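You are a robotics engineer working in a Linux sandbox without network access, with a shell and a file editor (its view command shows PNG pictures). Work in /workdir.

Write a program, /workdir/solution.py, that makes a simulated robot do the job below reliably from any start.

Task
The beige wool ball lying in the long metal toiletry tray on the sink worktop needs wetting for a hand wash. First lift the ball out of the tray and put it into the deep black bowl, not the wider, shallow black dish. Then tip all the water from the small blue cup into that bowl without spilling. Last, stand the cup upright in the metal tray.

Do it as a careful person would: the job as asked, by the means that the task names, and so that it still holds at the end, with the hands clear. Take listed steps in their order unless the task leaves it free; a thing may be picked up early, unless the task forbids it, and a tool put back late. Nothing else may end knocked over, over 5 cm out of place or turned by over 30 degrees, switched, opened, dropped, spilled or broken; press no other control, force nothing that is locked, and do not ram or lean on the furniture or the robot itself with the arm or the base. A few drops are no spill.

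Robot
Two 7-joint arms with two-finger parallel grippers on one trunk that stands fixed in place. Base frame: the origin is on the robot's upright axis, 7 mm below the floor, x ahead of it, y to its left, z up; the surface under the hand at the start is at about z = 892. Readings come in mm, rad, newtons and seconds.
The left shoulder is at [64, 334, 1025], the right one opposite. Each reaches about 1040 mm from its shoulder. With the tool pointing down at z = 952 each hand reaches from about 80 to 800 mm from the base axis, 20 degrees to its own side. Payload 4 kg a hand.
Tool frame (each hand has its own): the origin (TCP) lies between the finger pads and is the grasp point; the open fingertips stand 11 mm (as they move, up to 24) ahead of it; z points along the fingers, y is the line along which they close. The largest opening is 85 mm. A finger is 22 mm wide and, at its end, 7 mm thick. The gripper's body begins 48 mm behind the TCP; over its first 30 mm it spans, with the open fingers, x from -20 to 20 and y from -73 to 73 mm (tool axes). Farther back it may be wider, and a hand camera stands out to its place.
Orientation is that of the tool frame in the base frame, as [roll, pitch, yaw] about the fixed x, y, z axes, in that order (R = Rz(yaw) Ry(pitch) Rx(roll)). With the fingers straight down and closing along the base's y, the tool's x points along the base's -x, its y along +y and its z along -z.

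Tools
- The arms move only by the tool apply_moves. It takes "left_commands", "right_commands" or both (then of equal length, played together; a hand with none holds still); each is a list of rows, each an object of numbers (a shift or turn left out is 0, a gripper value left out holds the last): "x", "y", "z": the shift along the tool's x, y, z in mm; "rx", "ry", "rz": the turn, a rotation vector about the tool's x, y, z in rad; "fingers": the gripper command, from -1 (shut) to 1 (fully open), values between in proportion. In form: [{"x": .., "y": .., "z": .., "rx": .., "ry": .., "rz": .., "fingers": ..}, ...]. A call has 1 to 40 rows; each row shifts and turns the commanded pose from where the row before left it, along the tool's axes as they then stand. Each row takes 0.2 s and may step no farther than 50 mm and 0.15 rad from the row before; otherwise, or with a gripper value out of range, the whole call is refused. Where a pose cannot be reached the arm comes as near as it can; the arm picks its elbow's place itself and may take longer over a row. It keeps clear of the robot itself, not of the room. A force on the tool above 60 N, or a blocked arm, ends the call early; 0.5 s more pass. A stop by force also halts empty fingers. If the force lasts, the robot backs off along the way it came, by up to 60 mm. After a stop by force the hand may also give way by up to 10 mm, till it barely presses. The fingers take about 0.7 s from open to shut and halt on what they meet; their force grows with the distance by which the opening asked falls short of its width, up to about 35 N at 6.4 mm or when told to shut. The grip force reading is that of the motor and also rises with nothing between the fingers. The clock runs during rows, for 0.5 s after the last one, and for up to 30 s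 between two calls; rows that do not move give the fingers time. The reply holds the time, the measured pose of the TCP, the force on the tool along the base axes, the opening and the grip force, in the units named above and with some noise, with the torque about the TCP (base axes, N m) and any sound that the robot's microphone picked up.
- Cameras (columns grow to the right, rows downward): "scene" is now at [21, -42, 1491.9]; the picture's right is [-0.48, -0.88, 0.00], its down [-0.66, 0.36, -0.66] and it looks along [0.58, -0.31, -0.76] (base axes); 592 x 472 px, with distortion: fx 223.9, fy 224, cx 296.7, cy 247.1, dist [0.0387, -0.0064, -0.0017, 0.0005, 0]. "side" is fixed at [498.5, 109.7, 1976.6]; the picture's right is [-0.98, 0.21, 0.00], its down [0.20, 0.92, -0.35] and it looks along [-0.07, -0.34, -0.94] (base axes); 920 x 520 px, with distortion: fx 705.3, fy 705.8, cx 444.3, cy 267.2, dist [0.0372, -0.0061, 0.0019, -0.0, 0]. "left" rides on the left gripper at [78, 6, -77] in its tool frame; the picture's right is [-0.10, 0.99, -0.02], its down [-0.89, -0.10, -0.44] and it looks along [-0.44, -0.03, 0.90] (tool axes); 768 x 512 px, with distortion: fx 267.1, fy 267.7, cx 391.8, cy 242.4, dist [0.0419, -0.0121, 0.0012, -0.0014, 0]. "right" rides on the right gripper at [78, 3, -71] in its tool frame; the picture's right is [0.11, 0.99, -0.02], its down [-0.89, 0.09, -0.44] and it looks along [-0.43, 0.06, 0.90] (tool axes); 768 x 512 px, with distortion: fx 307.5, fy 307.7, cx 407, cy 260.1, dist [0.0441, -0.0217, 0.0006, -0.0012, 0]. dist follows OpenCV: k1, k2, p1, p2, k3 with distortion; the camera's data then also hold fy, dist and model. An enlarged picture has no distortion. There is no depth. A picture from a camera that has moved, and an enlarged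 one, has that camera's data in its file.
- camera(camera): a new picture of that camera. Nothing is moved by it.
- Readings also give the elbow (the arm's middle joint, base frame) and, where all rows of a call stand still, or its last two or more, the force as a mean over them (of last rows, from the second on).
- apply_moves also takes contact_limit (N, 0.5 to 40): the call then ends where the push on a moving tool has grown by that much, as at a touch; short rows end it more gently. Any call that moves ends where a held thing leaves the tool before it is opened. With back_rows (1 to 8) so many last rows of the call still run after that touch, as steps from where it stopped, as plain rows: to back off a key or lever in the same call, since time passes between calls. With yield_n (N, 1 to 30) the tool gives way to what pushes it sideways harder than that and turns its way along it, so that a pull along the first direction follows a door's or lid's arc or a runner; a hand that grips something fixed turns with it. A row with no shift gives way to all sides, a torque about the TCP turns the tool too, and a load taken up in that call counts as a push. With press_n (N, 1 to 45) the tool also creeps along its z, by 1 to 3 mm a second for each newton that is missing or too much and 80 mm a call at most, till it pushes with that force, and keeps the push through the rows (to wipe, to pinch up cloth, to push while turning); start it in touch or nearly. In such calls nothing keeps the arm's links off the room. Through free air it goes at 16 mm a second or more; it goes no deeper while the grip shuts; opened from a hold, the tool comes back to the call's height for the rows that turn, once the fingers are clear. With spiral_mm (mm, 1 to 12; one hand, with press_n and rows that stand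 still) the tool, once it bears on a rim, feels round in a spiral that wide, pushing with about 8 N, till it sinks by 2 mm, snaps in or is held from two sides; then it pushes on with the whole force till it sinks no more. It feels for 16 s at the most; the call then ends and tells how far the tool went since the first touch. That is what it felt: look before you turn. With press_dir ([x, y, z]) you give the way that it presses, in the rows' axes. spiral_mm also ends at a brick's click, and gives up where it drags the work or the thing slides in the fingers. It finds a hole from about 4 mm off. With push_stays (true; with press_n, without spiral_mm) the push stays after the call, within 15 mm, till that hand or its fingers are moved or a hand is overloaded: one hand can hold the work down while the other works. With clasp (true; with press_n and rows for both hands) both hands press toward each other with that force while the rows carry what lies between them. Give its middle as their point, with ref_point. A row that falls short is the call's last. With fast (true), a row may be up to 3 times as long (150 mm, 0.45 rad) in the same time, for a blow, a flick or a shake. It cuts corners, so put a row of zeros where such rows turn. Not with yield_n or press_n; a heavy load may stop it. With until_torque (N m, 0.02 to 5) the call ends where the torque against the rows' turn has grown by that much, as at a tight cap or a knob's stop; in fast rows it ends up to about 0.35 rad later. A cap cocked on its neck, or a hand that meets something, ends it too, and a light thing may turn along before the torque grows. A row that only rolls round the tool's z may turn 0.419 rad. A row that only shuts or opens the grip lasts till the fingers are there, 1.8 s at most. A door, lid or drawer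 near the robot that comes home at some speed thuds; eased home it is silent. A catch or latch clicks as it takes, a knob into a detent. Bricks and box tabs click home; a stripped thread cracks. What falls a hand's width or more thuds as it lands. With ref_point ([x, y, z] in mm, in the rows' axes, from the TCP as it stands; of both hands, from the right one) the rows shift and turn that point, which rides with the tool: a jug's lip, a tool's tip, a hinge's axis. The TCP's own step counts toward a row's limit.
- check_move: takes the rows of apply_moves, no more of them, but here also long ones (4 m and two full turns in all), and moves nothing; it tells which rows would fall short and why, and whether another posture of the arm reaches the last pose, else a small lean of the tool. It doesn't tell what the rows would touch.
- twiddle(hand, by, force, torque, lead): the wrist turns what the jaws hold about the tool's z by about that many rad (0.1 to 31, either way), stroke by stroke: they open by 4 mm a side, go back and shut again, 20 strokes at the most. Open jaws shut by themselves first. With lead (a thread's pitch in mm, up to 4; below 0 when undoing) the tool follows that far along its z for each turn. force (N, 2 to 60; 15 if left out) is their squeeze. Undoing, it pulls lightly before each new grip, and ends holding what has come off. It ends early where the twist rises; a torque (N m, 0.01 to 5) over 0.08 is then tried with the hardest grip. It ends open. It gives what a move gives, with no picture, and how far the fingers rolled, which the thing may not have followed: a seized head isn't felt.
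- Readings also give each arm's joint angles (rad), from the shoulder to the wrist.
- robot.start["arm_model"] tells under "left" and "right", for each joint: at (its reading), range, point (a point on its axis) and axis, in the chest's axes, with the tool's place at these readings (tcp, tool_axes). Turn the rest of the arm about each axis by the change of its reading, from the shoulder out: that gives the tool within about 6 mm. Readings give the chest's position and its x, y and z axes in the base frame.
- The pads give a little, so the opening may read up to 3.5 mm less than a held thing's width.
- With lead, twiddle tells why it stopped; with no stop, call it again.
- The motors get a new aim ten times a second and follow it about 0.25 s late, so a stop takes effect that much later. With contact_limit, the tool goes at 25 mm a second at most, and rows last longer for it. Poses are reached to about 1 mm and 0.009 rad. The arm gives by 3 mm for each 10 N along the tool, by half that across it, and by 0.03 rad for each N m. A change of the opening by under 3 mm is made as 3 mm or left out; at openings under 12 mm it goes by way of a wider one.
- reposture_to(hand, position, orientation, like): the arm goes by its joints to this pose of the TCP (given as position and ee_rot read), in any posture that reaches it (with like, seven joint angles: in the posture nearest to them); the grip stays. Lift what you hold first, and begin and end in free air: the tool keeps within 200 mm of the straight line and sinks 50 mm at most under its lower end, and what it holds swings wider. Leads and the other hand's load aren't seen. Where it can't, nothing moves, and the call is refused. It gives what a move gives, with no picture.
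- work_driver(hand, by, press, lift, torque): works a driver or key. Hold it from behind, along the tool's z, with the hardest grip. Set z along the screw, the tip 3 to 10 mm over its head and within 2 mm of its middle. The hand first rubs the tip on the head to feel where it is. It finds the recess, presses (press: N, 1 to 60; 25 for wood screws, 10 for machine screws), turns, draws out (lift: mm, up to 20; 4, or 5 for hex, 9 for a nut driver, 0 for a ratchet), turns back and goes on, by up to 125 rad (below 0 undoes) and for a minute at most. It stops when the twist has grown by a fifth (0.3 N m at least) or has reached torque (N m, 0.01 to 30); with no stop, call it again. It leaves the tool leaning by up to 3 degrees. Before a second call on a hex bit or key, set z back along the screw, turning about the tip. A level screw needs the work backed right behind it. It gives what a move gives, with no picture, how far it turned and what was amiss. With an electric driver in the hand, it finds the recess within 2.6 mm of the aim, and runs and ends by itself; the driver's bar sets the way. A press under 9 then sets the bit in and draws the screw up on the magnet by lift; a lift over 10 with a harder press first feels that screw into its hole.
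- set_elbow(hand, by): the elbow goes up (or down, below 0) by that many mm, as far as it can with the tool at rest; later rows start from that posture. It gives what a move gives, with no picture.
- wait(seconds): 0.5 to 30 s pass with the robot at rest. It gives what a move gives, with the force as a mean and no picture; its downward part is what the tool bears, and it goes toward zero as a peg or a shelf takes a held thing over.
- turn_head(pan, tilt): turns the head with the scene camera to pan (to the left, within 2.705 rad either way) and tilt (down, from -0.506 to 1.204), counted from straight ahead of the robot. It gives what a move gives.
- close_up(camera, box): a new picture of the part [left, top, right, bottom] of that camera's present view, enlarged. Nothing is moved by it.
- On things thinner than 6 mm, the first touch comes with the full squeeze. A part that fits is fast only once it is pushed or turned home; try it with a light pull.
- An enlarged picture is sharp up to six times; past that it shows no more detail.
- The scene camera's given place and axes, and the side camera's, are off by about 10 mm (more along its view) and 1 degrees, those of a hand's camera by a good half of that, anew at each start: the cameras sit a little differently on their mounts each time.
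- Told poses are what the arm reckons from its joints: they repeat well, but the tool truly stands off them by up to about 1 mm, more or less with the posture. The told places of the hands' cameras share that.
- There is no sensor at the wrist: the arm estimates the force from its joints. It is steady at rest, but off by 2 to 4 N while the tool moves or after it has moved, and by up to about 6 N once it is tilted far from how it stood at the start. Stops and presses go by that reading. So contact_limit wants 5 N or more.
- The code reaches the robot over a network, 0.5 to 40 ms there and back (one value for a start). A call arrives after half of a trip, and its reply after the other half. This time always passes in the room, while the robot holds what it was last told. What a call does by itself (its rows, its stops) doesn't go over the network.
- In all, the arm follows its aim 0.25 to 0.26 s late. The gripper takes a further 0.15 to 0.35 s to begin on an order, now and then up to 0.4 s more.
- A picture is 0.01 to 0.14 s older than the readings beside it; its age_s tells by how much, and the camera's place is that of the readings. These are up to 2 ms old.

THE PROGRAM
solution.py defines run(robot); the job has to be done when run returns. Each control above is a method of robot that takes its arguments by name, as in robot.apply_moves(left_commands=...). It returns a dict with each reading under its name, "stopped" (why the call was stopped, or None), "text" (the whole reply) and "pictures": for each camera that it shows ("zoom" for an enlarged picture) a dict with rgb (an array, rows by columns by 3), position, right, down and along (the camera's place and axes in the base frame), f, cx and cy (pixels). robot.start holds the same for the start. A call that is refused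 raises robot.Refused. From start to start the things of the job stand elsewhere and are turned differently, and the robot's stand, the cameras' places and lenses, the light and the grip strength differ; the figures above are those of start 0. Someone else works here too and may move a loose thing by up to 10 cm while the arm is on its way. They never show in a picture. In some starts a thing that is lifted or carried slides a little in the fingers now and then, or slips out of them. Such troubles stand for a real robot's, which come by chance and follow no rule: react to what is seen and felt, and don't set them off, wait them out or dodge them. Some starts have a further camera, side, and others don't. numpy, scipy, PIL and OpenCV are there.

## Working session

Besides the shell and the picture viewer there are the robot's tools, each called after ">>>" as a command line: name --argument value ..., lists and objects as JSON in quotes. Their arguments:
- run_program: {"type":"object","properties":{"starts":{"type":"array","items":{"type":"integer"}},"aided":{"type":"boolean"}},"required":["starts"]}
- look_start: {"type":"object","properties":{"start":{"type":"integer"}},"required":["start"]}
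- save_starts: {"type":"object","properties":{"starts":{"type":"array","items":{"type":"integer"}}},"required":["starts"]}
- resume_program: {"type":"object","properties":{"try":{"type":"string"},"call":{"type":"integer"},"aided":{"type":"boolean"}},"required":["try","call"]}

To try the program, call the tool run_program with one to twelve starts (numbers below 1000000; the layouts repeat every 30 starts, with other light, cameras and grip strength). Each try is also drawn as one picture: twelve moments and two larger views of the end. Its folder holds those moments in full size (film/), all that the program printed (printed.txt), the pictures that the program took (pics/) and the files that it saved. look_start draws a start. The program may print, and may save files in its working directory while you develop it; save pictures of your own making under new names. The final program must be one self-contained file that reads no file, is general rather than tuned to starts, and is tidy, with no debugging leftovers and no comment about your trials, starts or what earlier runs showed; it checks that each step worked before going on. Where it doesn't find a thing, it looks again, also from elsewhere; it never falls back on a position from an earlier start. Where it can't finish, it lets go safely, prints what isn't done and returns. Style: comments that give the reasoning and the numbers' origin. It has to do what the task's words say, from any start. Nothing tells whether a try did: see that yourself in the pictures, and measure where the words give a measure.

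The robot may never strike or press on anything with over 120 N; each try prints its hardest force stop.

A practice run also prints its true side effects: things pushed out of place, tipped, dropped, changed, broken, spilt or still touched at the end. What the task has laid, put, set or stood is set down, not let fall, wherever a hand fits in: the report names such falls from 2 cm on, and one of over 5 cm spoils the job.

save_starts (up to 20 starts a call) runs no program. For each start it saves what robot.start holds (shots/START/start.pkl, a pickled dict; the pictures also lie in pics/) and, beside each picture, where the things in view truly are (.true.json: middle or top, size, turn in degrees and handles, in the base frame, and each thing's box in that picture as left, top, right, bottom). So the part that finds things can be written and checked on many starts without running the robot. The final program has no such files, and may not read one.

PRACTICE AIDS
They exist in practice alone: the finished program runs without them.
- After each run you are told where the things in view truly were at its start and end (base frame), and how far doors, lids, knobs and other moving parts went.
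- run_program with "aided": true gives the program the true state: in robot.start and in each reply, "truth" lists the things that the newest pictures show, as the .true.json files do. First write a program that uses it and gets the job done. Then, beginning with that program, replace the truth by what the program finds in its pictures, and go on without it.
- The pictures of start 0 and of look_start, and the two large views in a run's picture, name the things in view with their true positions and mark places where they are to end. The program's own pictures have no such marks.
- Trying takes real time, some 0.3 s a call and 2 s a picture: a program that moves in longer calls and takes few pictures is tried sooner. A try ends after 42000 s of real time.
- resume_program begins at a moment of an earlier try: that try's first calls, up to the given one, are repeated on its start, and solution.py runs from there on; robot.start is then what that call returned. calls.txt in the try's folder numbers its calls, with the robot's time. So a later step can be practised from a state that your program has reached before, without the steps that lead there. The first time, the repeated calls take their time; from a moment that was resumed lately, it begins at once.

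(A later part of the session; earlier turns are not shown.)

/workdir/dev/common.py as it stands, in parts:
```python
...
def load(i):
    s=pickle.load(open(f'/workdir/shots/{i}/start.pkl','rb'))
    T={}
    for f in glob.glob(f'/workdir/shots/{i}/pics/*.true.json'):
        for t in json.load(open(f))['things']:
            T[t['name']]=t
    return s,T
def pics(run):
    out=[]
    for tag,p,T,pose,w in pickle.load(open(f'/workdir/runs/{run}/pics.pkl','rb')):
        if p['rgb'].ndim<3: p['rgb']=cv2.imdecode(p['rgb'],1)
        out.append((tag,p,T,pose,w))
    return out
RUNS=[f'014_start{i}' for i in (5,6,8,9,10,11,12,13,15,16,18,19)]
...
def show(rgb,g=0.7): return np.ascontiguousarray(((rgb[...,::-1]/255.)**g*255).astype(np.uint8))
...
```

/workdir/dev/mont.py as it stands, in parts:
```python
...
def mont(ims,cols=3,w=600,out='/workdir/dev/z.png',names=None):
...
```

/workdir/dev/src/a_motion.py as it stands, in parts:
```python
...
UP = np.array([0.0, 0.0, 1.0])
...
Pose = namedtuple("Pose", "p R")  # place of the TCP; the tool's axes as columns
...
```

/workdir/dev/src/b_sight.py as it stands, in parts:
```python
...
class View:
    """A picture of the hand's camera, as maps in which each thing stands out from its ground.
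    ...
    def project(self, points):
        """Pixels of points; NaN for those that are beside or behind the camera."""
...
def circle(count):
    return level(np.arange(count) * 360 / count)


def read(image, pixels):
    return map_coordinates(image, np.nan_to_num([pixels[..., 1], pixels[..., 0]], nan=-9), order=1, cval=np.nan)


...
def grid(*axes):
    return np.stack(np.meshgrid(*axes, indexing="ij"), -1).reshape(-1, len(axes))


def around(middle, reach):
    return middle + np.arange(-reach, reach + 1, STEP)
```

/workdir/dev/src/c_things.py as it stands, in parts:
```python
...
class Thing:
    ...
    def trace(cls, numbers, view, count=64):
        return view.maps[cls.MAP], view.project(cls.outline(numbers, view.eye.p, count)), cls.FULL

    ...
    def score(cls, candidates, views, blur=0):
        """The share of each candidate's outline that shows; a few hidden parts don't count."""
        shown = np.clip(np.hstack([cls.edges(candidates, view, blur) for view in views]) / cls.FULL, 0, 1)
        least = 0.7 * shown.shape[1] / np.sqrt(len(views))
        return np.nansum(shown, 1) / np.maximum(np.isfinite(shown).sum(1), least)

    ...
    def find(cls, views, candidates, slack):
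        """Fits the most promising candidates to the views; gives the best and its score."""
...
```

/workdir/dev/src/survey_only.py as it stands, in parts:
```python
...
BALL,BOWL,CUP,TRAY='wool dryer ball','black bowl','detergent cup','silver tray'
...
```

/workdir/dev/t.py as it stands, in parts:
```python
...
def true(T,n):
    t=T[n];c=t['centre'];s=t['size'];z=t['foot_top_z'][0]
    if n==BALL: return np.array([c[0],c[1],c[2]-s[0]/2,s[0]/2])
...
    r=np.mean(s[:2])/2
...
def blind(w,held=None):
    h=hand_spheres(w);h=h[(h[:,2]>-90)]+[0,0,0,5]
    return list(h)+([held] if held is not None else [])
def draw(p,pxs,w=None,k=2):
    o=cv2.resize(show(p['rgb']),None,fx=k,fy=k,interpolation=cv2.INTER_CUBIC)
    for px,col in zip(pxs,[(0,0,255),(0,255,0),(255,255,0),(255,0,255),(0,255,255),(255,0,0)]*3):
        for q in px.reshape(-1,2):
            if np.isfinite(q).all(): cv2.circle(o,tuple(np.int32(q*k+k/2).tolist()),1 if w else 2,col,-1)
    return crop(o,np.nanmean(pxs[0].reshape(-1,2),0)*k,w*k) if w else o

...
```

```bash
cd /workdir/dev; diff src/aided2.py src/aided3.py; cat common.py t.py fake.py; cat track_test.py; cat scene_test.py
```

```text
7a8,9
>     global V
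>     V=dict(DEFAULT);V.update(robot.variant if type(robot).__name__=='Fake' else VARIANTS[round(robot.start['pictures']['right']['cx']+robot.start['pictures']['right']['f'],1)])
77,78c79,80
<             for h,t,side in itertools.product(range(-120,16,15),(15,22,30),(0,60,-60,180)):
<                 d=Pose(at_height(b,top+4+rb+6)+0.33*RB*level(h+side)-5*aim(h,t)[:,2]*[1,1,0],aim(h,t))
---
>             for h,t,side in itertools.product(range(-120,16,15),V['tilts'] or [np.clip(self.picktilt-19,15,30)],V['sides']):
>                 d=Pose(at_height(b,top+4+rb+6)+V['off']*RB*level(h+side)-5*aim(h,t)[:,2]*[1,1,0],aim(h,t))
82c84,85
<             path=self.approach('ball',ball,[1,2],40);g=path[-1]
---
>             if V['noball']: arm.follow([Pose(self.bowl.centre+80*UP-120*level(-50),aim(-50,45))]);break
>             path=self.approach('ball',ball,[1,2],40);g=path[-1];self.picktilt=np.degrees(np.arccos(-g.R[2,2]))
121c124
<             spots=np.array([at_height(b,0)+s*RB*level(a) for s in (0.2,0.3,0.4) for a in range(0,360,30)])
---
>             spots=np.array([at_height(b,0)+s*RB*level(a) for s in (0.1,0.2,0.3,0.4) for a in range(0,360,30)])
135c138
<                 cost=fall/10+(np.maximum(0,35-wall)/10)**2+(np.maximum(0,15-free)/10)**2
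---
>                 cost=fall/10+(np.maximum(0,V['wall']-wall)/10)**2+(np.maximum(0,15-free)/10)**2
145,159c148,153
<         arm.follow(path[4:14],12);look('pour_a')
<         arm.follow(path[14:],25);arm.rows([{}]*5);look('pour_b')
<         arm.follow([shifted(p,0,15) for p in path[:2:-1]]+path[2:0:-1],40);look('poured')
<         arm.raise_elbow()
<         def tray():
<             tc,ta,tl=self.tray
<             spot=at_height(tc+ta*tl*0.25,top+3.5+hc)
<             for h in range(-40,21,5):
<                 R=aim(h,55);d=Pose(spot-R@rim,R)
<                 yield 0,[Pose(np.array([arm.pose.p[0]+60,max(spot[1],arm.pose.p[1]),arm.pose.p[2]+10]),aim(h,45)),shifted(d,80,70),shifted(d,0,35),d]
<         path=self.approach('tray',tray,[2,3],30)
<         print('touch',arm.follow([shifted(path[3],0,-12)],4,touch=6),arm.pose.p-path[3].p);look('tray3')
<         arm.fingers(OPEN)
<         arm.follow([shifted(path[3],25,30),path[1]],20);look('end')
<         dev('t',arm.reply['time'])
---
>         t0=arm.reply['time']
>         if V['pace']: arm.follow(path[4:],V['pace'])
>         else: arm.follow(path[4:14],12);look('pour_a');arm.follow(path[14:],25)
>         arm.rows([{}]*3)
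>         arm.follow([shifted(p,0,15) for p in path[:2:-1]]+[path[2],shifted(path[1],30,30)],48);look('poured');print(V['name'],round(arm.reply['time']-t0,1),info[round(heading_of(path[1].R[:,2]))],self.T[BALL]['tilt'])
>         arm.rows([{}]*13);look('poured2');arm.rows([{}]*18);look('poured3')
import pickle, json, glob, os, numpy as np, cv2
def load(i):
    s=pickle.load(open(f'/workdir/shots/{i}/start.pkl','rb'))
    T={}
    for f in glob.glob(f'/workdir/shots/{i}/pics/*.true.json'):
        for t in json.load(open(f))['things']:
            T[t['name']]=t
    return s,T
def pics(run):
    out=[]
    for tag,p,T,pose,w in pickle.load(open(f'/workdir/runs/{run}/pics.pkl','rb')):
        if p['rgb'].ndim<3: p['rgb']=cv2.imdecode(p['rgb'],1)
        out.append((tag,p,T,pose,w))
    return out
RUNS=[f'014_start{i}' for i in (5,6,8,9,10,11,12,13,15,16,18,19)]
def proj(p,P):
    R=np.array([p['right'],p['down'],p['along']]);K=np.array([[p['f'],0,p['cx']],[0,p.get('fy',p['f']),p['cy']],[0,0,1]])
    return cv2.projectPoints((np.reshape(P,(-1,3))-p['position'])@R.T,np.zeros(3),np.zeros(3),K,np.array(p.get('dist',[0]*5),float))[0][:,0]
def show(rgb,g=0.7): return np.ascontiguousarray(((rgb[...,::-1]/255.)**g*255).astype(np.uint8))
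def crop(im,c,w): return cv2.getRectSubPix(im,(int(w),int(w*2/3)),tuple(map(float,c)))
BALL,BOWL,CUP,TRAY='wool dryer ball','black bowl','detergent cup','silver tray'
SHOTS=sorted(int(d) for d in os.listdir('/workdir/shots'))
def cordline(T):
    c=np.array(T['hair dryer cord']['corners']);top=T[BOWL]['foot_top_z'][0]
    return c[np.argmin(np.abs(c[:,2]-top+45))],c[np.argmax(c[:,2])]
RUNS+=[f'020_start{i}' for i in (38,68,98,128,36,66,96,126,156)]
from common import *
from mont import mont
import time,sys
exec(''.join(open(f'/workdir/dev/src/{n}.py').read() for n in ('a_motion','b_sight','c_things','d_scene')))
np.set_printoptions(precision=2,suppress=True,linewidth=220)
def true(T,n):
    t=T[n];c=t['centre'];s=t['size'];z=t['foot_top_z'][0]
    if n==BALL: return np.array([c[0],c[1],c[2]-s[0]/2,s[0]/2])
    if n==TRAY: return np.array([c[0],c[1],z,s[1],(t['yaw']+90)%180])
    r=np.mean(s[:2])/2
    return np.array([c[0],c[1],c[2]-s[2]/2,r])
def blind(w,held=None):
    h=hand_spheres(w);h=h[(h[:,2]>-90)]+[0,0,0,5]
    return list(h)+([held] if held is not None else [])
def draw(p,pxs,w=None,k=2):
    o=cv2.resize(show(p['rgb']),None,fx=k,fy=k,interpolation=cv2.INTER_CUBIC)
    for px,col in zip(pxs,[(0,0,255),(0,255,0),(255,255,0),(255,0,255),(0,255,255),(255,0,0)]*3):
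        for q in px.reshape(-1,2):
            if np.isfinite(q).all(): cv2.circle(o,tuple(np.int32(q*k+k/2).tolist()),1 if w else 2,col,-1)
    return crop(o,np.nanmean(pxs[0].reshape(-1,2),0)*k,w*k) if w else o

SURV=sorted((d for d in os.listdir('/workdir/runs') if d.startswith('022')),key=lambda d:int(d[9:]))
def rep(c,o,t):
    s,f=c.last;far=norm(f[:,:2]-t[:2])>25
    return f"{c.__name__} {(o.numbers-t).round(1) if o else None} {max(list(s[~far])+[0]):.2f}/{max(list(s[far])+[0]):.2f}"
import sys,copy,time
from common import *
def make(src):
    g={};exec(compile(src,'sol','exec'),g);return g
class Fake:
    fake=True
    class Refused(Exception):pass
    def __init__(s,g,i,shift=None):
        s.g=g;st,s.T=load(i);s.start=st;st['truth']=copy.deepcopy(list(s.T.values()));st['pictures']={c:None for c in ('right','left','scene','side')}
        for n,d in (shift or {}).items(): s.T[n]['centre']=list(np.add(s.T[n]['centre'],d))
        s.A={h:g['Arm'](s,h) for h in ('left','right')};s.q={h:np.array([st[h+'_joint angles']]) for h in s.A};s.P={h:s.A[h].pose for h in s.A};s.w=85.;s.t=0;s.held=None
    def reply(s):
        r={'stopped':None,'time':round(s.t,1),'text':''}
        for h,a in s.A.items():
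            t=a.forward(s.q[h])[0];r[h+'_position']=t.p[0];r[h+'_ee_rot']=s.g['Rotation'].from_matrix(t.R[0]).as_euler('xyz');r[h+'_joint angles']=s.q[h][0];r[h+'_width']=s.w;r[h+'_finger_force']=0;r[h+'_contact_force']=[0,0,0]
            s.P[h]=s.g['Pose'](t.p[0],t.R[0])
        if s.held: s.T[s.held[0]]['centre']=list(s.P['right'].p+s.P['right'].R@s.held[1])
        return r
    def apply_moves(s,left_commands=None,right_commands=None,**k):
        h,rows=('left',left_commands) if left_commands else ('right',right_commands)
        P=s.P[h]
        for r in rows:
            P=s.g['Pose'](P.p+P.R@[r.get(a,0) for a in 'xyz'],P.R@s.g['turn']([r.get('r'+a,0) for a in 'xyz']))
            s.q[h]=s.A[h].inverse(s.q[h],P,3);s.t+=.2
            if 'fingers' in r:
                s.w=(r['fingers']+1)*42.5;s.held=None
                for n in ('wool dryer ball','detergent cup'):
                    rel=P.R.T@(s.T[n]['centre']-P.p)
                    if np.linalg.norm(rel)<20 and s.w<s.T[n]['size'][1]:
                        s.held=(n,rel)
                        if 'cup' in n:s.w=s.T[n]['size'][1]
        s.t+=.5
        return s.reply()
    def reposture_to(s,hand,position,orientation,like): s.q[hand]=np.array([like]);return s.reply()
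    def set_elbow(s,hand,by):
        a=s.A[hand];q=s.q[hand]
        for k in range(8):
            c=a.inverse(q+np.array([[0,0,d,0,0,0,0] for d in (0,-.15,.15)]),s.P[hand],5);i=a.forward(c)[1][:,3,2].argmax();q=c[[i]]
            if i==0:break
        s.q[hand]=q;return s.reply()
    def camera(s,camera): return {'truth':copy.deepcopy(list(s.T.values())),'pictures':{camera:None}}
if __name__=='__main__':
    g=make(open('src/a_motion.py').read()+open('src/aided2.py').read())
    for i in map(int,sys.argv[1:]):
        print('== start',i);t=time.time();g['run'](Fake(g,i));print('cpu %.1f'%(time.time()-t))
from t import *
REF=pickle.load(open('ref3.pkl','rb'));R={};ims=[]
for run in RUNS:
    D={d[0]:d for d in pics(run)};T0=D['s3'][2]
    for c,n,tags in ((Ball,BALL,'ball1 ball2 ball_at ball_done cup1 pour1'),(Bowl,BOWL,'drop1 drop2 ball_done cup1 pour1 pour2'),(Cup,CUP,'cup1 cup2 cup_at end'),(Tray,TRAY,'ball1 ball_lift end')):
        if len(sys.argv)>1 and c.NAME not in sys.argv: continue
        for t in tags.split():
            if t not in D: continue
            _,p,T,pose,w=D[t]
            v=View(p,Pose(*pose),REF[run],blind(w,None if w>84 or t=='ball_done' else (0,0,3,42)));tr=true(T,n);tr[3]=true(T0,n)[3]
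            if n==BALL: tr[2]=T[n]['centre'][2]-.97*tr[3]
            G=grid(around(tr[0]+34,130),around(tr[1]-25,130),*tr[2:,None]);sl=(10,10,0,.5,3)[:len(tr)]
            o,s=c.find([v],G,sl);far=norm(G[:,:2]-tr[:2])>(35 if c!=Tray else 60)
            o1,a=c.find([v],tr[None],sl)
            o2,b=c.find([v],G[far],sl)
            e=o.foot-tr[:3]
            R.setdefault((c.NAME,t),[]).append((a,b,a-b,*(o1.foot-tr[:3])[:2],norm(e)>8))
            if a-b<.15: ims.append((f'{run[9:]} {t} {a:.2f} {b:.2f}',draw(p,[c.trace(x.numbers,v)[1] for x in (o2,o1)])))
for k,r in R.items():
    r=np.array(r);print(k,'true',np.sort(r[:,0])[:3],'false',np.sort(r[:,1])[-2:],'gap',r[:,2].min().round(2),'err',r[:,3:5].mean(0).round(1),np.abs(r[:,3:5]).max(0).round(1),'wrong',r[:,5].sum())
ims=ims[::max(1,len(ims)//12)][:12]
mont([i[1] for i in ims],4,480,names=[i[0] for i in ims])
from t import *
ims=[]
for run in SURV:
    D={d[0]:d for d in pics(run)};t0=time.time();S=Scene()
    V=[View(D[t][1],Pose(*D[t][3]),S.mount,blind(85)) for t in 'ABCD'];T=D['D'][2]
    try: S.take_in(V)
    except Trouble as e: print(run,e,[c.last[0] for c in (Cup,Bowl,Ball,Tray) if hasattr(c,'last')]);continue
    P=np.linspace(*S.cord,21)
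    print(run[9:],*[rep(c,getattr(S,c.NAME),true(T,n)) for c,n in ((Cup,CUP),(Bowl,BOWL),(Ball,BALL),(Tray,TRAY))],off_segment(P[[0,6,12]],*cordline(T)).round(),round(S.cord_score,1),'%.0fs'%(time.time()-t0))
    for t,v in zip('ABCD',V): ims.append(draw(D[t][1],[v.project(P)]+[o.trace(o.numbers,v)[1] for o in (S.cup,S.bowl,S.ball,S.tray)]+[np.array([f[1] for f in S.fingers()])]))
mont(ims[8:16]+ims[24:28]+ims[36:44],4,480)
```

```bash
cd /workdir; ls; ls runs 2>/dev/null | head -100; nproc; free -g
```

```text
dev
pics
runs
shots
solution.py
start0
002_start0
003_start1
003_start6
004_start1
005_start1
006_start1
007_start1
008_start1
009_start0
010_start0
011_start0
012_start0
013_start2
013_start3
013_start4
013_start7
014_start10
014_start11
014_start12
014_start13
014_start15
014_start16
014_start18
014_start19
014_start5
014_start6
014_start8
014_start9
015_start8
016_start8
017_start8
018_start8
020_start126
020_start128
020_start156
020_start158
020_start36
020_start38
020_start6
020_start66
020_start68
020_start8
020_start96
020_start98
022_start158
022_start30
022_start31
022_start32
022_start34
022_start35
022_start36
022_start37
022_start39
022_start40
022_start41
022_start63
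2
               total        used        free      shared  buff/cache   available
Mem:               3           0           2           0           0           3
Swap:              0           0           0
```

View /workdir/start0/pics/000_side.png

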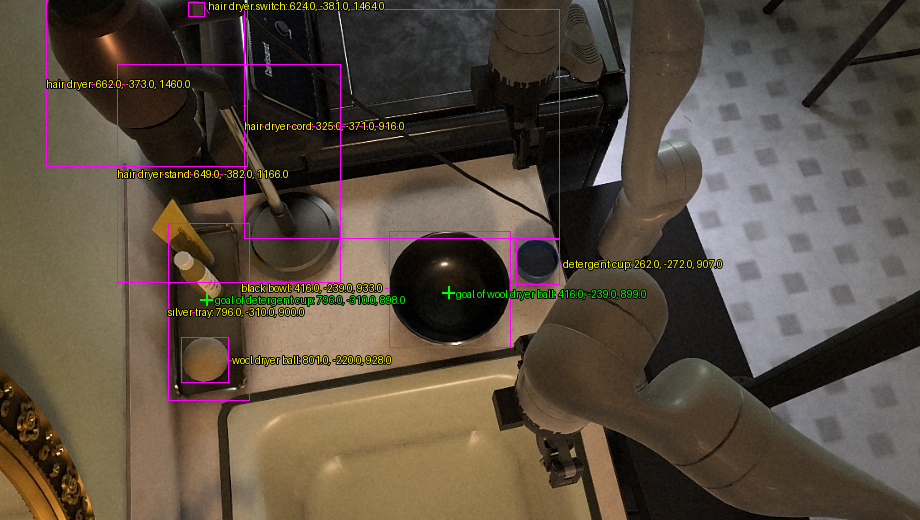

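```bash
cd /workdir/dev; cat mont.py; cat > /tmp/a.py <<'E'
import sys;sys.path.insert(0,'/workdir/dev')
from t import *
D=pics(RUNS[3]);print([d[0] for d in D])
D=[d for d in D if 'scene' not in d[0] and 'start' not in d[0]]
mont([show(d[1]['rgb']) for d in D],5,384,names=[d[0] for d in D])
E
python3 /tmp/a.py; cat /workdir/runs/014_start9/log.txt
```

```text
import sys,cv2,glob,numpy as np,os
def mont(ims,cols=3,w=600,out='/workdir/dev/z.png',names=None):
    h=int(w*2/3);o=[]
    for k,im in enumerate(ims):
        f=min(w/im.shape[1],h/im.shape[0]);r=cv2.resize(im,None,fx=f,fy=f,interpolation=cv2.INTER_AREA if f<1 else cv2.INTER_CUBIC)[:h,:w]
        if r.ndim==2: r=np.dstack([r]*3)
        c=np.zeros((h,w,3),np.uint8);c[:r.shape[0],:r.shape[1]]=r
        if names: cv2.putText(c,str(names[k]),(5,18),0,0.55,(0,255,255),1)
        o.append(c)
    while len(o)%cols:o.append(np.zeros_like(o[0]))
    cv2.imwrite(out,np.vstack([np.hstack(o[k:k+cols]) for k in range(0,len(o),cols)]))
if __name__=='__main__':
    fs=sys.argv[3:]
    mont([cv2.imread(f) for f in fs],int(sys.argv[1]),int(sys.argv[2]),names=[f.split('/')[-3][4:]+' '+os.path.basename(f)[:-4] for f in fs])
['start_right', 'start_scene', 'start_left', 's0', 's1', 's2', 's3', 's3scene', 'ball1', 'ball2', 'ball_at', 'ball_grip', 'ball_lift', 'drop1', 'drop2', 'ball_in', 'ball_done', 'cup1', 'cup2', 'cup_at', 'cup_grip', 'cup_lift', 'pour1', 'pour2', 'pour_a', 'pour_b', 'poured', 'tray1', 'tray2', 'tray3', 'end']
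  plan aside: #3 of 4/5 cost 0.7 head 39 tilt 0 room [118.] play 0.19 miss 0.0 travel 0.8
  plan aside: #0 of 3/5 cost 1.3 head -90 tilt 0 room [170.] play 0.14 miss 0.0 travel 0.8
s0 5.8 w 85.2 0.1 F [-0.6 -2.   0.4] q [ 0.78  0.16  0.29  1.19 -0.04  1.79 -2.45]
s1 8.8 w 85.2 0.1 F [-0.4  0.5  0.8] q [ 1.12 -0.02 -0.09  1.5   0.66  1.75 -1.64]
s2 11.2 w 85.2 0.1 F [-0.5 -1.4  0.6] q [ 0.94  0.37  0.08  1.03  0.53  1.94 -1.85]
s3 14.3 w 85.2 0.2 F [ 1.3 -1.3  0.9] q [ 0.81  0.02  0.01  1.7   0.78  0.9  -1.13]
s3scene 14.3 w 85.2 0.2 F [ 1.3 -1.3  0.9] q [ 0.81  0.02  0.01  1.7   0.78  0.9  -1.13]
  plan ball: #19 of 29/56 cost 0.4 head -20 tilt 45 room [ 77.  70. 125. 237. 162.  25.] play 0.64 miss 0.0 travel 2.0
ball1 18.4 w 85.2 0.2 F [-0.8  0.6  0.2] q [ 0.35  0.76  0.12  0.68  0.4   1.08 -0.72]
ball2 20.1 w 85.2 0.0 F [1.1 0.1 1.4] q [ 0.35  0.79  0.14  0.84  0.42  0.9  -0.78]
ball_at 23.4 w 85.2 0.0 F [-0.4 -0.3  0.5] q [ 0.31  0.89  0.15  0.79  0.41  0.83 -0.78]
ball_grip 25.8 w 59.5 3.7 F [-0.7  0.9  4.6] q [ 0.31  0.89  0.15  0.79  0.41  0.83 -0.78]
   moved wool dryer ball [888.0, -240.0, 1033.0] [842.0, -224.0, 1148.0] tilt 1 rel [-1.   0.3  5.4]
ball_lift 28.1 w 59.5 4.0 F [ 0.7 -0.4 -0.2] q [ 0.35  0.76  0.13  0.67  0.39  1.09 -0.71]
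  plan drop: #56 of 35/120 cost 0.5 head -60 tilt 30 room [ 14. 141. 159. 211. 141.  41.] play 0.44 miss 0.0 travel 2.3
   moved wool dryer ball [842.0, -224.0, 1148.0] [568.0, -163.0, 1147.0] tilt 7 rel [-2.   0.5  6. ]
drop1 30.9 w 59.5 3.4 F [-0.3  0.6  0.3] q [ 0.85  0.37  0.27  1.28  0.56  1.35 -1.38]
   moved wool dryer ball [568.0, -163.0, 1147.0] [508.0, -163.0, 1137.0] tilt 9 rel [-1.2  0.9  5.8]
drop2 32.6 w 59.5 3.4 F [-1.5  0.9 -0.8] q [ 0.92  0.42  0.31  1.21  0.48  1.6  -1.68]
   moved wool dryer ball [508.0, -163.0, 1137.0] [571.0, -272.0, 1036.0] tilt 14 rel [-1.3  0.5  5.9]
ball_in 37.1 w 60.0 4.5 F [-1.8 -0.2  6.2] q [ 0.64  0.44  0.34  1.46  0.4   1.19 -1.51]
   moved wool dryer ball [571.0, -272.0, 1036.0] [565.0, -265.0, 1034.0] tilt 0 rel [ 37.9   1.4 155.5]
ball_done 42.1 w 82.8 0.1 F [ 0.8  0.4 -0.1] q [ 0.91  0.41  0.31  1.21  0.47  1.6  -1.68]
ball off [ 10. -21. -51.]
  plan cup: #6 of 8/15 cost 0.3 head -50 tilt 55 room [ 39.  77. 164. 126.  75. 210.] play 0.30 miss 0.0 travel 1.5
cup1 45.8 w 82.8 0.1 F [-0.1  0.1 -0.2] q [ 1.38  0.26  0.18  1.67  0.78  1.74 -2.15]
cup2 47.6 w 82.8 0.0 F [-1.1  1.9  1.4] q [ 1.34  0.34  0.18  1.85  0.76  1.52 -2.3 ]
cup_at 50.3 w 82.8 0.0 F [-1.9  0.6  1.4] q [ 1.31  0.4   0.19  1.94  0.79  1.39 -2.39]
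cup_grip 51.9 w 76.3 17.4 F [-1.7  0.6  2.1] q [ 1.31  0.4   0.19  1.94  0.79  1.39 -2.39]
   moved detergent cup [379.0, -170.0, 1009.0] [379.0, -171.0, 1032.0] tilt 0 rel [-3.9 -0.6  8.9]
cup_lift 53.6 w 76.3 17.2 F [-0.1  0.  -1.6] q [ 1.31  0.36  0.19  1.92  0.79  1.44 -2.34]
  plan pour: #5 of 7/9 cost 0.0 head -30 tilt 69 room [ 13.  99. 166. 143.  92.  92.] play 0.39 miss 0.0 travel 6.1
   moved detergent cup [379.0, -171.0, 1032.0] [448.0, -183.0, 1150.0] tilt 0 rel [-4.5  0.3  8.9]
pour1 58.0 w 76.3 17.5 F [-0.4  0.2 -1.1] q [ 1.21  0.06  0.2   1.87  0.98  1.34 -1.84]
   moved detergent cup [448.0, -183.0, 1150.0] [581.0, -229.0, 1125.0] tilt 0 rel [-4.1  0.4  9.1]
pour2 61.1 w 76.3 17.0 F [-0.9  0.3  0.8] q [ 0.99  0.21  0.41  1.78  1.    0.95 -1.66]
fall wall free [-30. -14.  30.  31.]
   moved wool dryer ball [565.0, -265.0, 1034.0] [562.0, -269.0, 1035.0] tilt 4 rel [-48.    9.9  38.7]
   moved detergent cup [581.0, -229.0, 1125.0] [581.0, -229.0, 1066.0] tilt 51 rel [-4.2  0.3  8.5]
pour_a 72.7 w 76.3 17.3 F [ 0.3 -0.1 -0.3] q [0.41 0.35 0.07 1.4  0.26 1.17 0.25]
   moved wool dryer ball [562.0, -269.0, 1035.0] [564.0, -267.0, 1037.0] tilt 0 rel [ 78.7 -79.3  55. ]
   moved detergent cup [581.0, -229.0, 1066.0] [580.0, -229.0, 1154.0] tilt 121 rel [-4.5 -0.   8.4]
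pour_b 80.5 w 76.3 17.5 F [0. 1. 0.] q [ 0.7   0.24 -0.08  1.9   1.41  1.16  0.69]
   moved detergent cup [580.0, -229.0, 1154.0] [448.0, -182.0, 1150.0] tilt 1 rel [-3.9 -0.1  8.9]
poured 88.3 w 75.6 20.2 F [0.3 0.  0.4] q [ 1.45  0.06  0.44  1.87  0.98  1.33 -1.85]
  plan tray: #2 of 9/13 cost 0.5 head -30 tilt 55 room [ 50.  60. 134. 184. 124.  35.] play 0.67 miss 0.0 travel 2.4
   moved detergent cup [448.0, -182.0, 1150.0] [841.0, -211.0, 1127.0] tilt 1 rel [-3.3  0.4 10. ]
tray1 93.1 w 73.9 17.9 F [0.  0.2 1. ] q [ 0.61  0.81  0.52  0.83  0.4   0.94 -1.02]
   moved detergent cup [841.0, -211.0, 1127.0] [898.0, -244.0, 1047.0] tilt 1 rel [-3.5  0.2 10.7]
tray2 95.2 w 73.9 18.1 F [0.1 1.9 1. ] q [ 0.51  0.95  0.51  0.79  0.38  0.8  -1.04]
   moved detergent cup [898.0, -244.0, 1047.0] [899.0, -243.0, 1013.0] tilt 0 rel [-3.2 -0.4 10.1]
tray3 98.5 w 73.9 18.1 F [-0.4  1.   2.1] q [ 0.53  0.98  0.53  0.86  0.39  0.72 -1.1 ]
end 102.4 w 85.2 0.0 F [ 0.2 -0.3  0.5] q [ 0.62  0.8   0.53  0.84  0.4   0.93 -1.02]
t 102.4
```

View /workdir/dev/z.png

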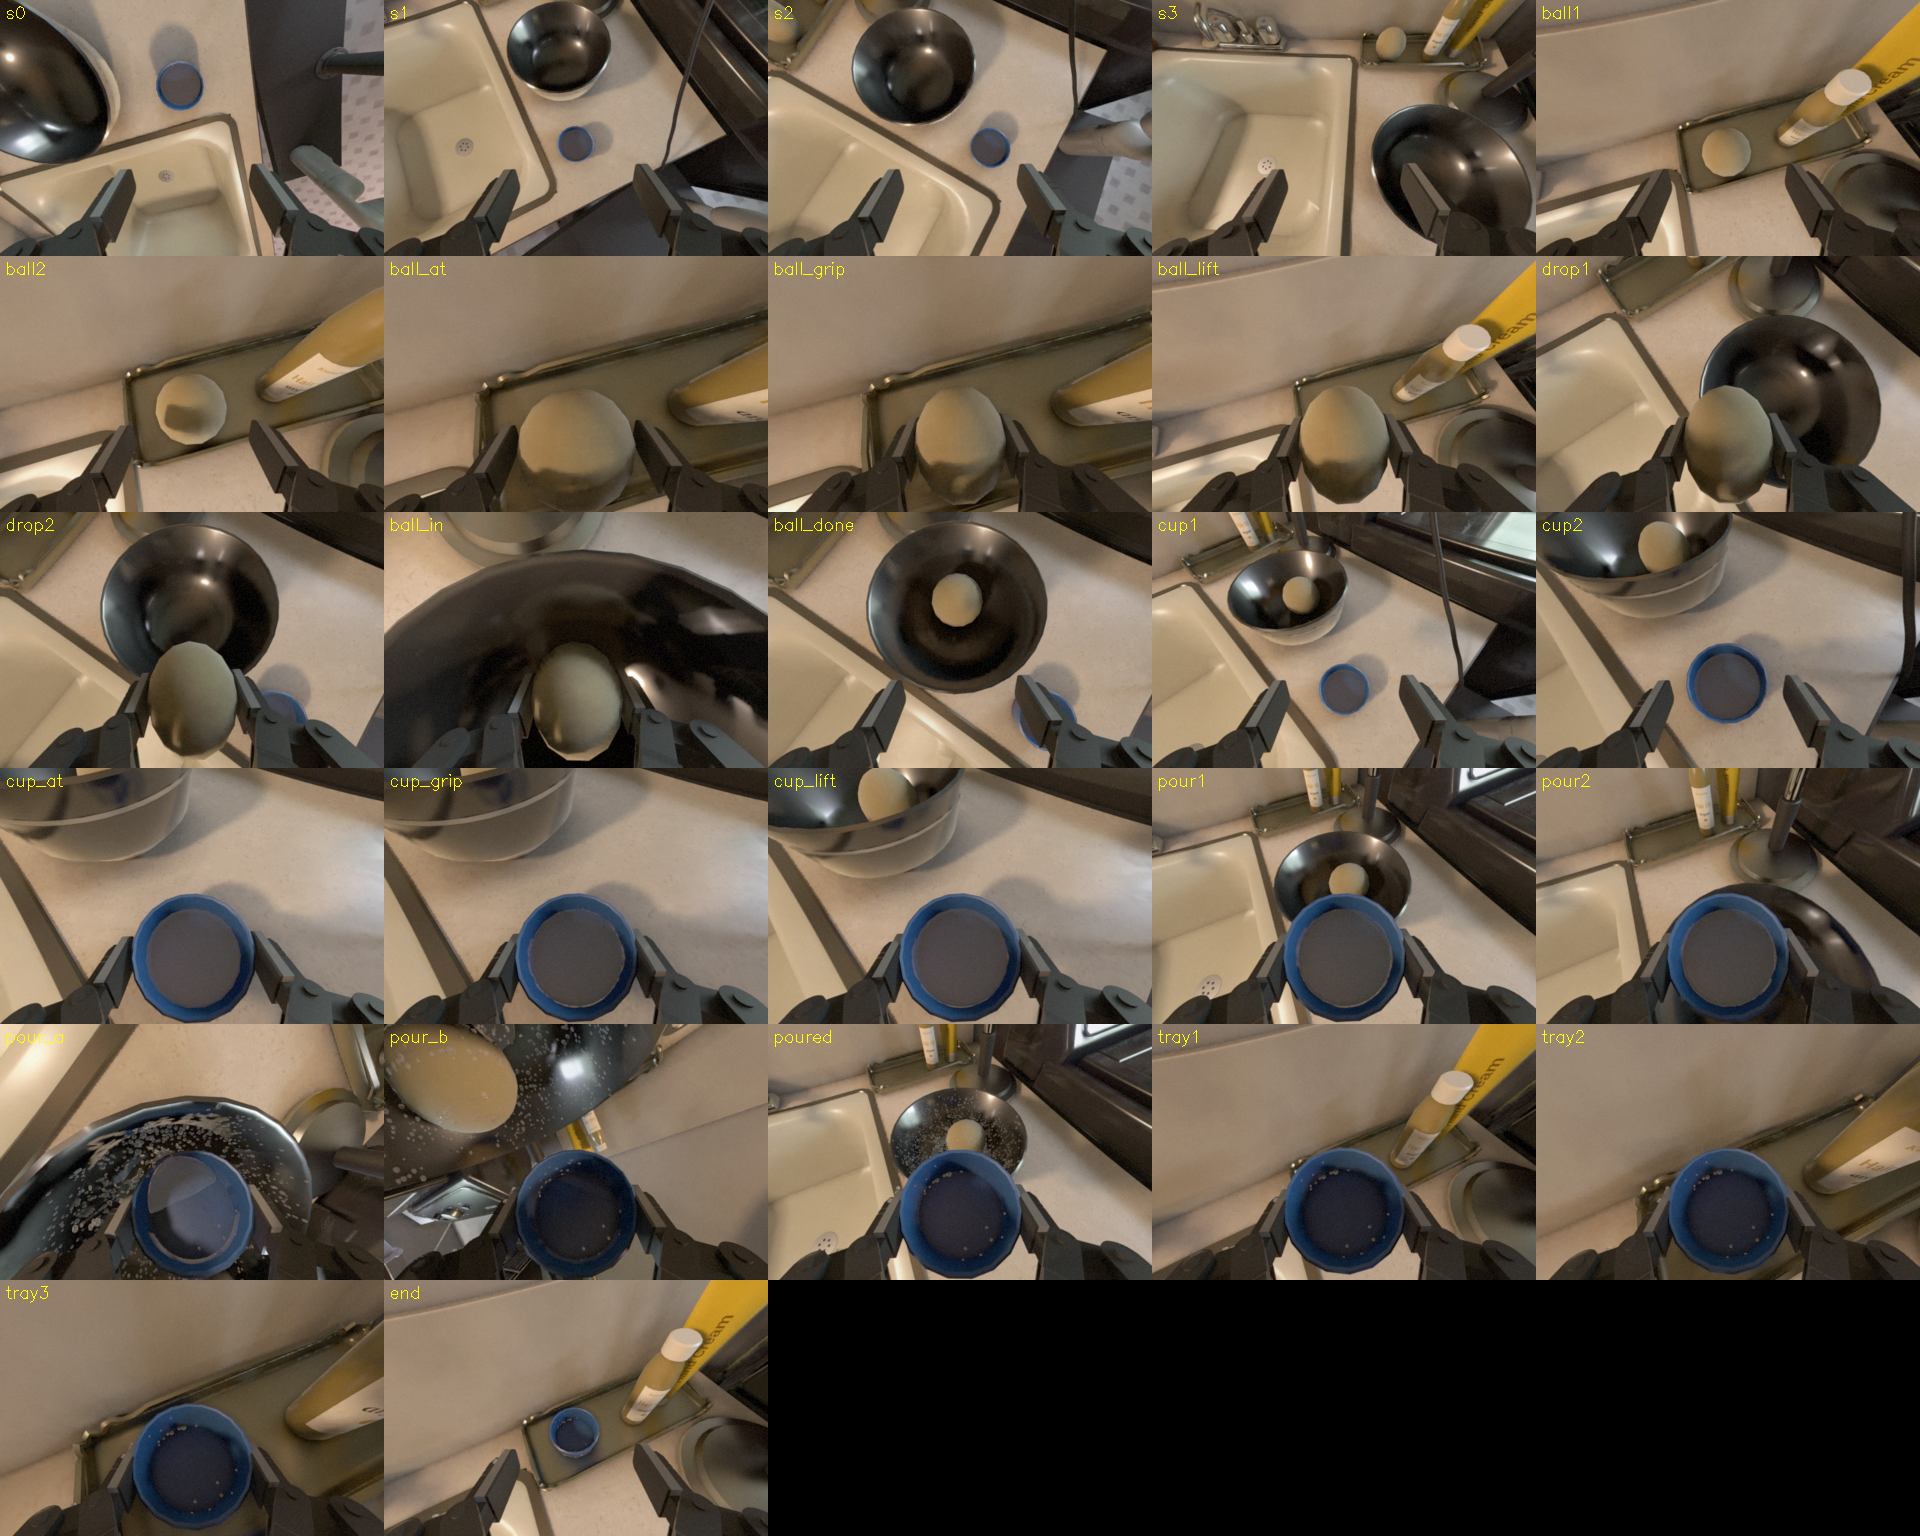

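```bash
cd /workdir/dev; cat > hand_test.py <<'E'
from t import *
REF=pickle.load(open('ref3.pkl','rb'));ims=[]
for run in RUNS:
    L=pics(run);T0=[d for d in L if d[0]=='s3'][0][2];rc=true(T0,CUP)[3];out=[]
    for t,p,T,pose,w in L:
        if t not in ('cup_grip','cup_lift','pour1','poured','tray1'): continue
        pose=Pose(*pose);v=View(p,pose,REF[run],blind(w));tr=np.r_[T[CUP]['centre'],rc];tr[2]-=.445*rc
        if t=='cup_grip':
            n=fit(lambda n:[Cup.trace(n,v)],tr+(2,-2,-1.5,0),(5,5,0,2),(16,8,5,3));s=Cup.score(n[None],[v])[0];hold=pose.R.T@(n[:3]-pose.p);size=n[3];e0=n-tr
        else:
            x,y,z=pose.p+pose.R@hold
            o,s=Cup.find([v],grid(around(x,20),around(y,20),around(z-10,20),[size]),(5,5,10,0));n=o.numbers
        pts=n[:3]+n[3]*(np.vstack([circle(24)*r for r in (.15,.3,.45,.6)])+.45*UP)
        wall=n[:3]+n[3]*(circle(48)*.93+.85*UP)
        b=read(v.maps['blue'],v.project(pts));bw=read(v.maps['blue'],v.project(wall))
        out.append(f"{t} s{s:.2f}/{Cup.score(n[None],[v],1)[0]:.2f} e{(n-tr-(e0 if t!='cup_grip' else 0)).round(0)[:3]} dz{(n[2]-(pose.p+pose.R@hold)[2]):.0f} b{np.nanmedian(b):.2f}/{np.nanmedian(bw):.2f}")
    print(run[9:],' | '.join(out))
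E
python3 hand_test.py
```

```text
5 cup_grip s0.82/0.83 e[-0.  0. -2.] dz0 b0.03/1.21 | cup_lift s0.82/0.83 e[ 0. -1.  0.] dz-0 b0.07/1.22 | pour1 s0.84/0.83 e[ 0. -0.  2.] dz2 b0.22/1.37 | poured s0.81/0.83 e[ 0. -1.  0.] dz1 b0.61/1.39 | tray1 s0.82/0.83 e[0. 0. 0.] dz0 b0.62/1.24
6 cup_grip s0.76/0.83 e[ 0. -0. -2.] dz0 b0.34/1.53 | cup_lift s0.76/0.77 e[ 1.  0. -0.] dz-0 b0.34/1.54 | pour1 s0.80/0.80 e[ 1. -2. -1.] dz-1 b0.02/1.04 | poured s0.77/0.71 e[ 0. -1.  1.] dz4 b0.40/0.97 | tray1 s0.71/0.65 e[0. 0. 0.] dz4 b0.70/1.44
8 cup_grip s0.53/0.48 e[ 0.  1. -2.] dz0 b0.15/1.31 | cup_lift s0.54/0.60 e[ 2. -1. -4.] dz-3 b0.17/1.27 | pour1 s0.53/0.54 e[ 2. -5. -4.] dz-5 b0.27/1.26 | poured s0.54/0.53 e[ 2. -3. -3.] dz-3 b0.69/1.32 | tray1 s0.56/0.54 e[ 2. -3. -1.] dz-3 b0.72/1.33
9 cup_grip s0.84/0.85 e[-0. -1. -2.] dz0 b0.23/1.19 | cup_lift s0.87/0.86 e[ 0. -0. -0.] dz-0 b0.23/1.18 | pour1 s0.85/0.95 e[1. 0. 2.] dz1 b0.31/1.28 | poured s0.85/0.89 e[0. 0. 1.] dz1 b0.56/1.31 | tray1 s0.91/0.83 e[1. 0. 1.] dz1 b0.62/1.23
10 cup_grip s0.80/0.83 e[-0. -0. -2.] dz0 b0.16/0.98 | cup_lift s0.79/0.83 e[-1. -0. -0.] dz0 b0.16/0.92 | pour1 s0.79/0.82 e[ 1. -1.  1.] dz2 b0.20/1.16 | poured s0.78/0.83 e[ 1. -1.  1.] dz1 b0.57/1.19 | tray1 s0.79/0.76 e[ 3. -1. -4.] dz-3 b0.45/1.02
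11 cup_grip s0.49/0.46 e[ 0. -0. -2.] dz0 b0.28/1.11 | cup_lift s0.40/0.46 e[1. 2. 0.] dz-0 b0.26/1.24 | pour1 s0.47/0.54 e[ 1. -4. -5.] dz-5 b0.30/1.31 | poured s0.49/0.54 e[-1. -0.  2.] dz1 b0.71/1.29 | tray1 s0.52/0.54 e[ 1. -2. -0.] dz-2 b0.64/1.12
12 cup_grip s0.79/0.79 e[ 1. -1. -2.] dz0 b0.28/1.34 | cup_lift s0.82/0.80 e[-0. -0. -0.] dz0 b0.29/1.41 | pour1 s0.85/0.83 e[ 0. -1.  2.] dz2 b0.08/0.99 | poured s0.81/0.80 e[-1.  0.  1.] dz4 b0.39/0.92 | tray1 s0.79/0.89 e[ 0. -1.  1.] dz4 b0.54/1.17
13 cup_grip s0.83/0.83 e[-0.  0. -2.] dz0 b0.15/1.22 | cup_lift s0.84/0.83 e[ 1. -0.  0.] dz-0 b0.15/1.18 | pour1 s0.81/0.83 e[ 2. -0.  2.] dz2 b0.29/1.29 | poured s0.76/0.76 e[ 1. -1.  1.] dz1 b0.56/1.32 | tray1 s0.80/0.83 e[ 1. -1.  0.] dz-0 b0.63/1.36
15 cup_grip s0.76/0.80 e[-0. -1. -2.] dz0 b0.39/1.46 | cup_lift s0.77/0.81 e[ 1. -0. -1.] dz-0 b0.39/1.39 | pour1 s0.81/0.83 e[ 1. -0.  2.] dz2 b0.25/1.26 | poured s0.79/0.83 e[-0. -1.  0.] dz-0 b0.71/1.21 | tray1 s0.83/0.77 e[ 1. -0. -0.] dz-0 b0.57/1.19
16 cup_grip s0.84/0.78 e[ 0.  0. -2.] dz0 b0.20/1.23 | cup_lift s0.84/0.79 e[-0.  0.  1.] dz0 b0.19/1.15 | pour1 s0.85/0.89 e[-0. -0.  1.] dz1 b0.25/1.32 | poured s0.86/0.95 e[-0. -0.  2.] dz1 b0.55/1.28 | tray1 s0.88/0.89 e[-0. -0.  2.] dz4 b0.66/1.25
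18 cup_grip s0.86/0.85 e[-0. -1. -2.] dz0 b0.23/1.25 | cup_lift s0.84/0.85 e[ 0. -0. -0.] dz-4 b0.28/1.39 | pour1 s0.81/0.95 e[1. 0. 1.] dz-3 b0.16/1.12 | poured s0.85/0.95 e[0. 1. 1.] dz-3 b0.44/1.13 | tray1 s0.84/0.83 e[ 2.  0. -2.] dz-7 b0.59/1.36
19 cup_grip s0.84/0.83 e[ 0. -1. -2.] dz0 b0.14/1.12 | cup_lift s0.87/0.83 e[-0. -0. -1.] dz-18 b0.14/1.10 | cup_grip s0.84/0.83 e[-0. -2. -2.] dz0 b0.14/1.14 | cup_lift s0.84/0.83 e[-0.  0. -1.] dz-1 b0.15/1.16 | pour1 s0.62/0.78 e[ 3.  2. -5.] dz-5 b0.33/1.27 | poured s0.78/0.83 e[1. 1. 1.] dz1 b0.59/1.20 | tray1 s0.78/0.83 e[ 1.  1. -0.] dz0 b0.51/1.10
38 cup_grip s0.87/0.83 e[-0.  0. -2.] dz0 b0.21/1.35 | cup_lift s0.87/0.83 e[ 1. -1.  0.] dz0 b0.22/1.38 | pour1 s0.85/0.83 e[1. 0. 2.] dz1 b0.34/1.53 | poured s0.84/0.86 e[ 0. -0.  0.] dz1 b0.66/1.49
68 cup_grip s0.81/0.80 e[-0.  0. -2.] dz0 b0.15/1.12 | cup_lift s0.83/0.80 e[ 0. -1. -0.] dz-0 b0.15/1.13 | pour1 s0.82/0.95 e[ 1. -0.  1.] dz1 b0.24/1.18 | poured s0.83/0.81 e[ 0. -0.  1.] dz3 b0.47/1.13
98 cup_grip s0.88/0.88 e[-0. -0. -2.] dz0 b0.12/1.22 | cup_lift s0.88/0.87 e[ 0. -0. -0.] dz-0 b0.11/1.23 | pour1 s0.84/0.95 e[ 0. -0.  1.] dz1 b0.29/1.28 | poured s0.86/0.91 e[ 1. -0.  1.] dz1 b0.48/1.22
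128 cup_grip s0.64/0.66 e[ 1. -1. -2.] dz0 b0.15/1.17 | cup_lift s0.66/0.66 e[-0.  1. -0.] dz-0 b0.15/1.15 | pour1 s0.64/0.71 e[2. 2. 1.] dz1 b0.37/1.31 | poured s0.61/0.69 e[1. 2. 0.] dz-0 b0.59/1.26
36 cup_grip s0.85/0.79 e[-0. -0. -2.] dz0 b0.32/1.27 | cup_lift s0.85/0.80 e[ 1. -0. -0.] dz0 b0.33/1.30
66 cup_grip s0.85/0.84 e[-1. -1. -2.] dz0 b0.22/1.18 | cup_lift s0.86/0.85 e[ 1.  0. -1.] dz0 b0.25/1.28 | pour1 s0.88/0.89 e[-0. -0.  1.] dz1 b0.25/1.16 | poured s0.86/0.89 e[ 0. -0.  0.] dz1 b0.45/1.16
96 cup_grip s0.77/0.75 e[ 0. -1. -2.] dz0 b0.24/1.39 | cup_lift s0.77/0.75 e[-0.  1. -1.] dz0 b0.26/1.43 | pour1 s0.79/0.77 e[-0. -0.  1.] dz1 b0.02/0.97 | poured s0.78/0.77 e[-0.  0. -0.] dz0 b0.31/0.96
126 cup_grip s0.81/0.87 e[ 0. -1. -2.] dz0 b0.30/1.21 | cup_lift s0.81/0.88 e[ 0.  1. -0.] dz-0 b0.32/1.19 | pour1 s0.84/0.89 e[-0.  0.  1.] dz2 b0.31/1.13 | poured s0.82/0.83 e[0. 1. 1.] dz1 b0.64/1.12
156 cup_grip s0.42/0.57 e[ 3. -2. -2.] dz0 b0.26/1.21 | cup_lift s0.45/0.57 e[ 1. -4. -7.] dz-6 b0.26/1.12 | pour1 s0.49/0.54 e[-3.  2.  8.] dz11 b0.01/0.84 | poured s0.50/0.53 e[-3.  1.  5.] dz8 b0.35/0.87
```

```bash
cd /workdir/dev; cat > /tmp/a.py <<'E'
import sys;sys.path.insert(0,'/workdir/dev')
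from t import *
REF=pickle.load(open('ref3.pkl','rb'));ims=[]
for run in ('014_start8','014_start11','020_start156'):
    L=pics(run);T0=[d for d in L if d[0]=='s3'][0][2];rc=true(T0,CUP)[3]
    for t,p,T,pose,w in L:
        if t not in ('cup_grip','pour1','poured'): continue
        pose=Pose(*pose);v=View(p,pose,REF[run],blind(w));tr=np.r_[T[CUP]['centre'],rc];tr[2]-=.445*rc
        print(p['f'],p['cy'],pose.R.T@(v.eye.p-pose.p))
        p=dict(p);p['rgb']=np.where(np.isnan(v.maps['blue'])[...,None],p['rgb']//2+80,p['rgb'])
        ims.append(draw(p,[Cup.trace(tr,v)[1]]))
mont(ims,3,520)
E
python3 /tmp/a.py
```

```text
310.3 255.9 [ 83.04  -4.85 -64.72]
310.3 255.9 [ 83.19  -5.01 -64.49]
310.3 255.9 [ 82.86  -4.77 -64.35]
311.2 262.3 [ 72.54  -6.23 -65.11]
311.2 262.3 [ 72.68  -6.1  -64.98]
311.2 262.3 [ 72.6   -6.39 -65.04]
274.4 255.4 [ 77.24  -6.24 -56.29]
274.4 255.4 [ 77.31  -6.03 -56.08]
274.4 255.4 [ 76.93  -6.37 -56.11]
```

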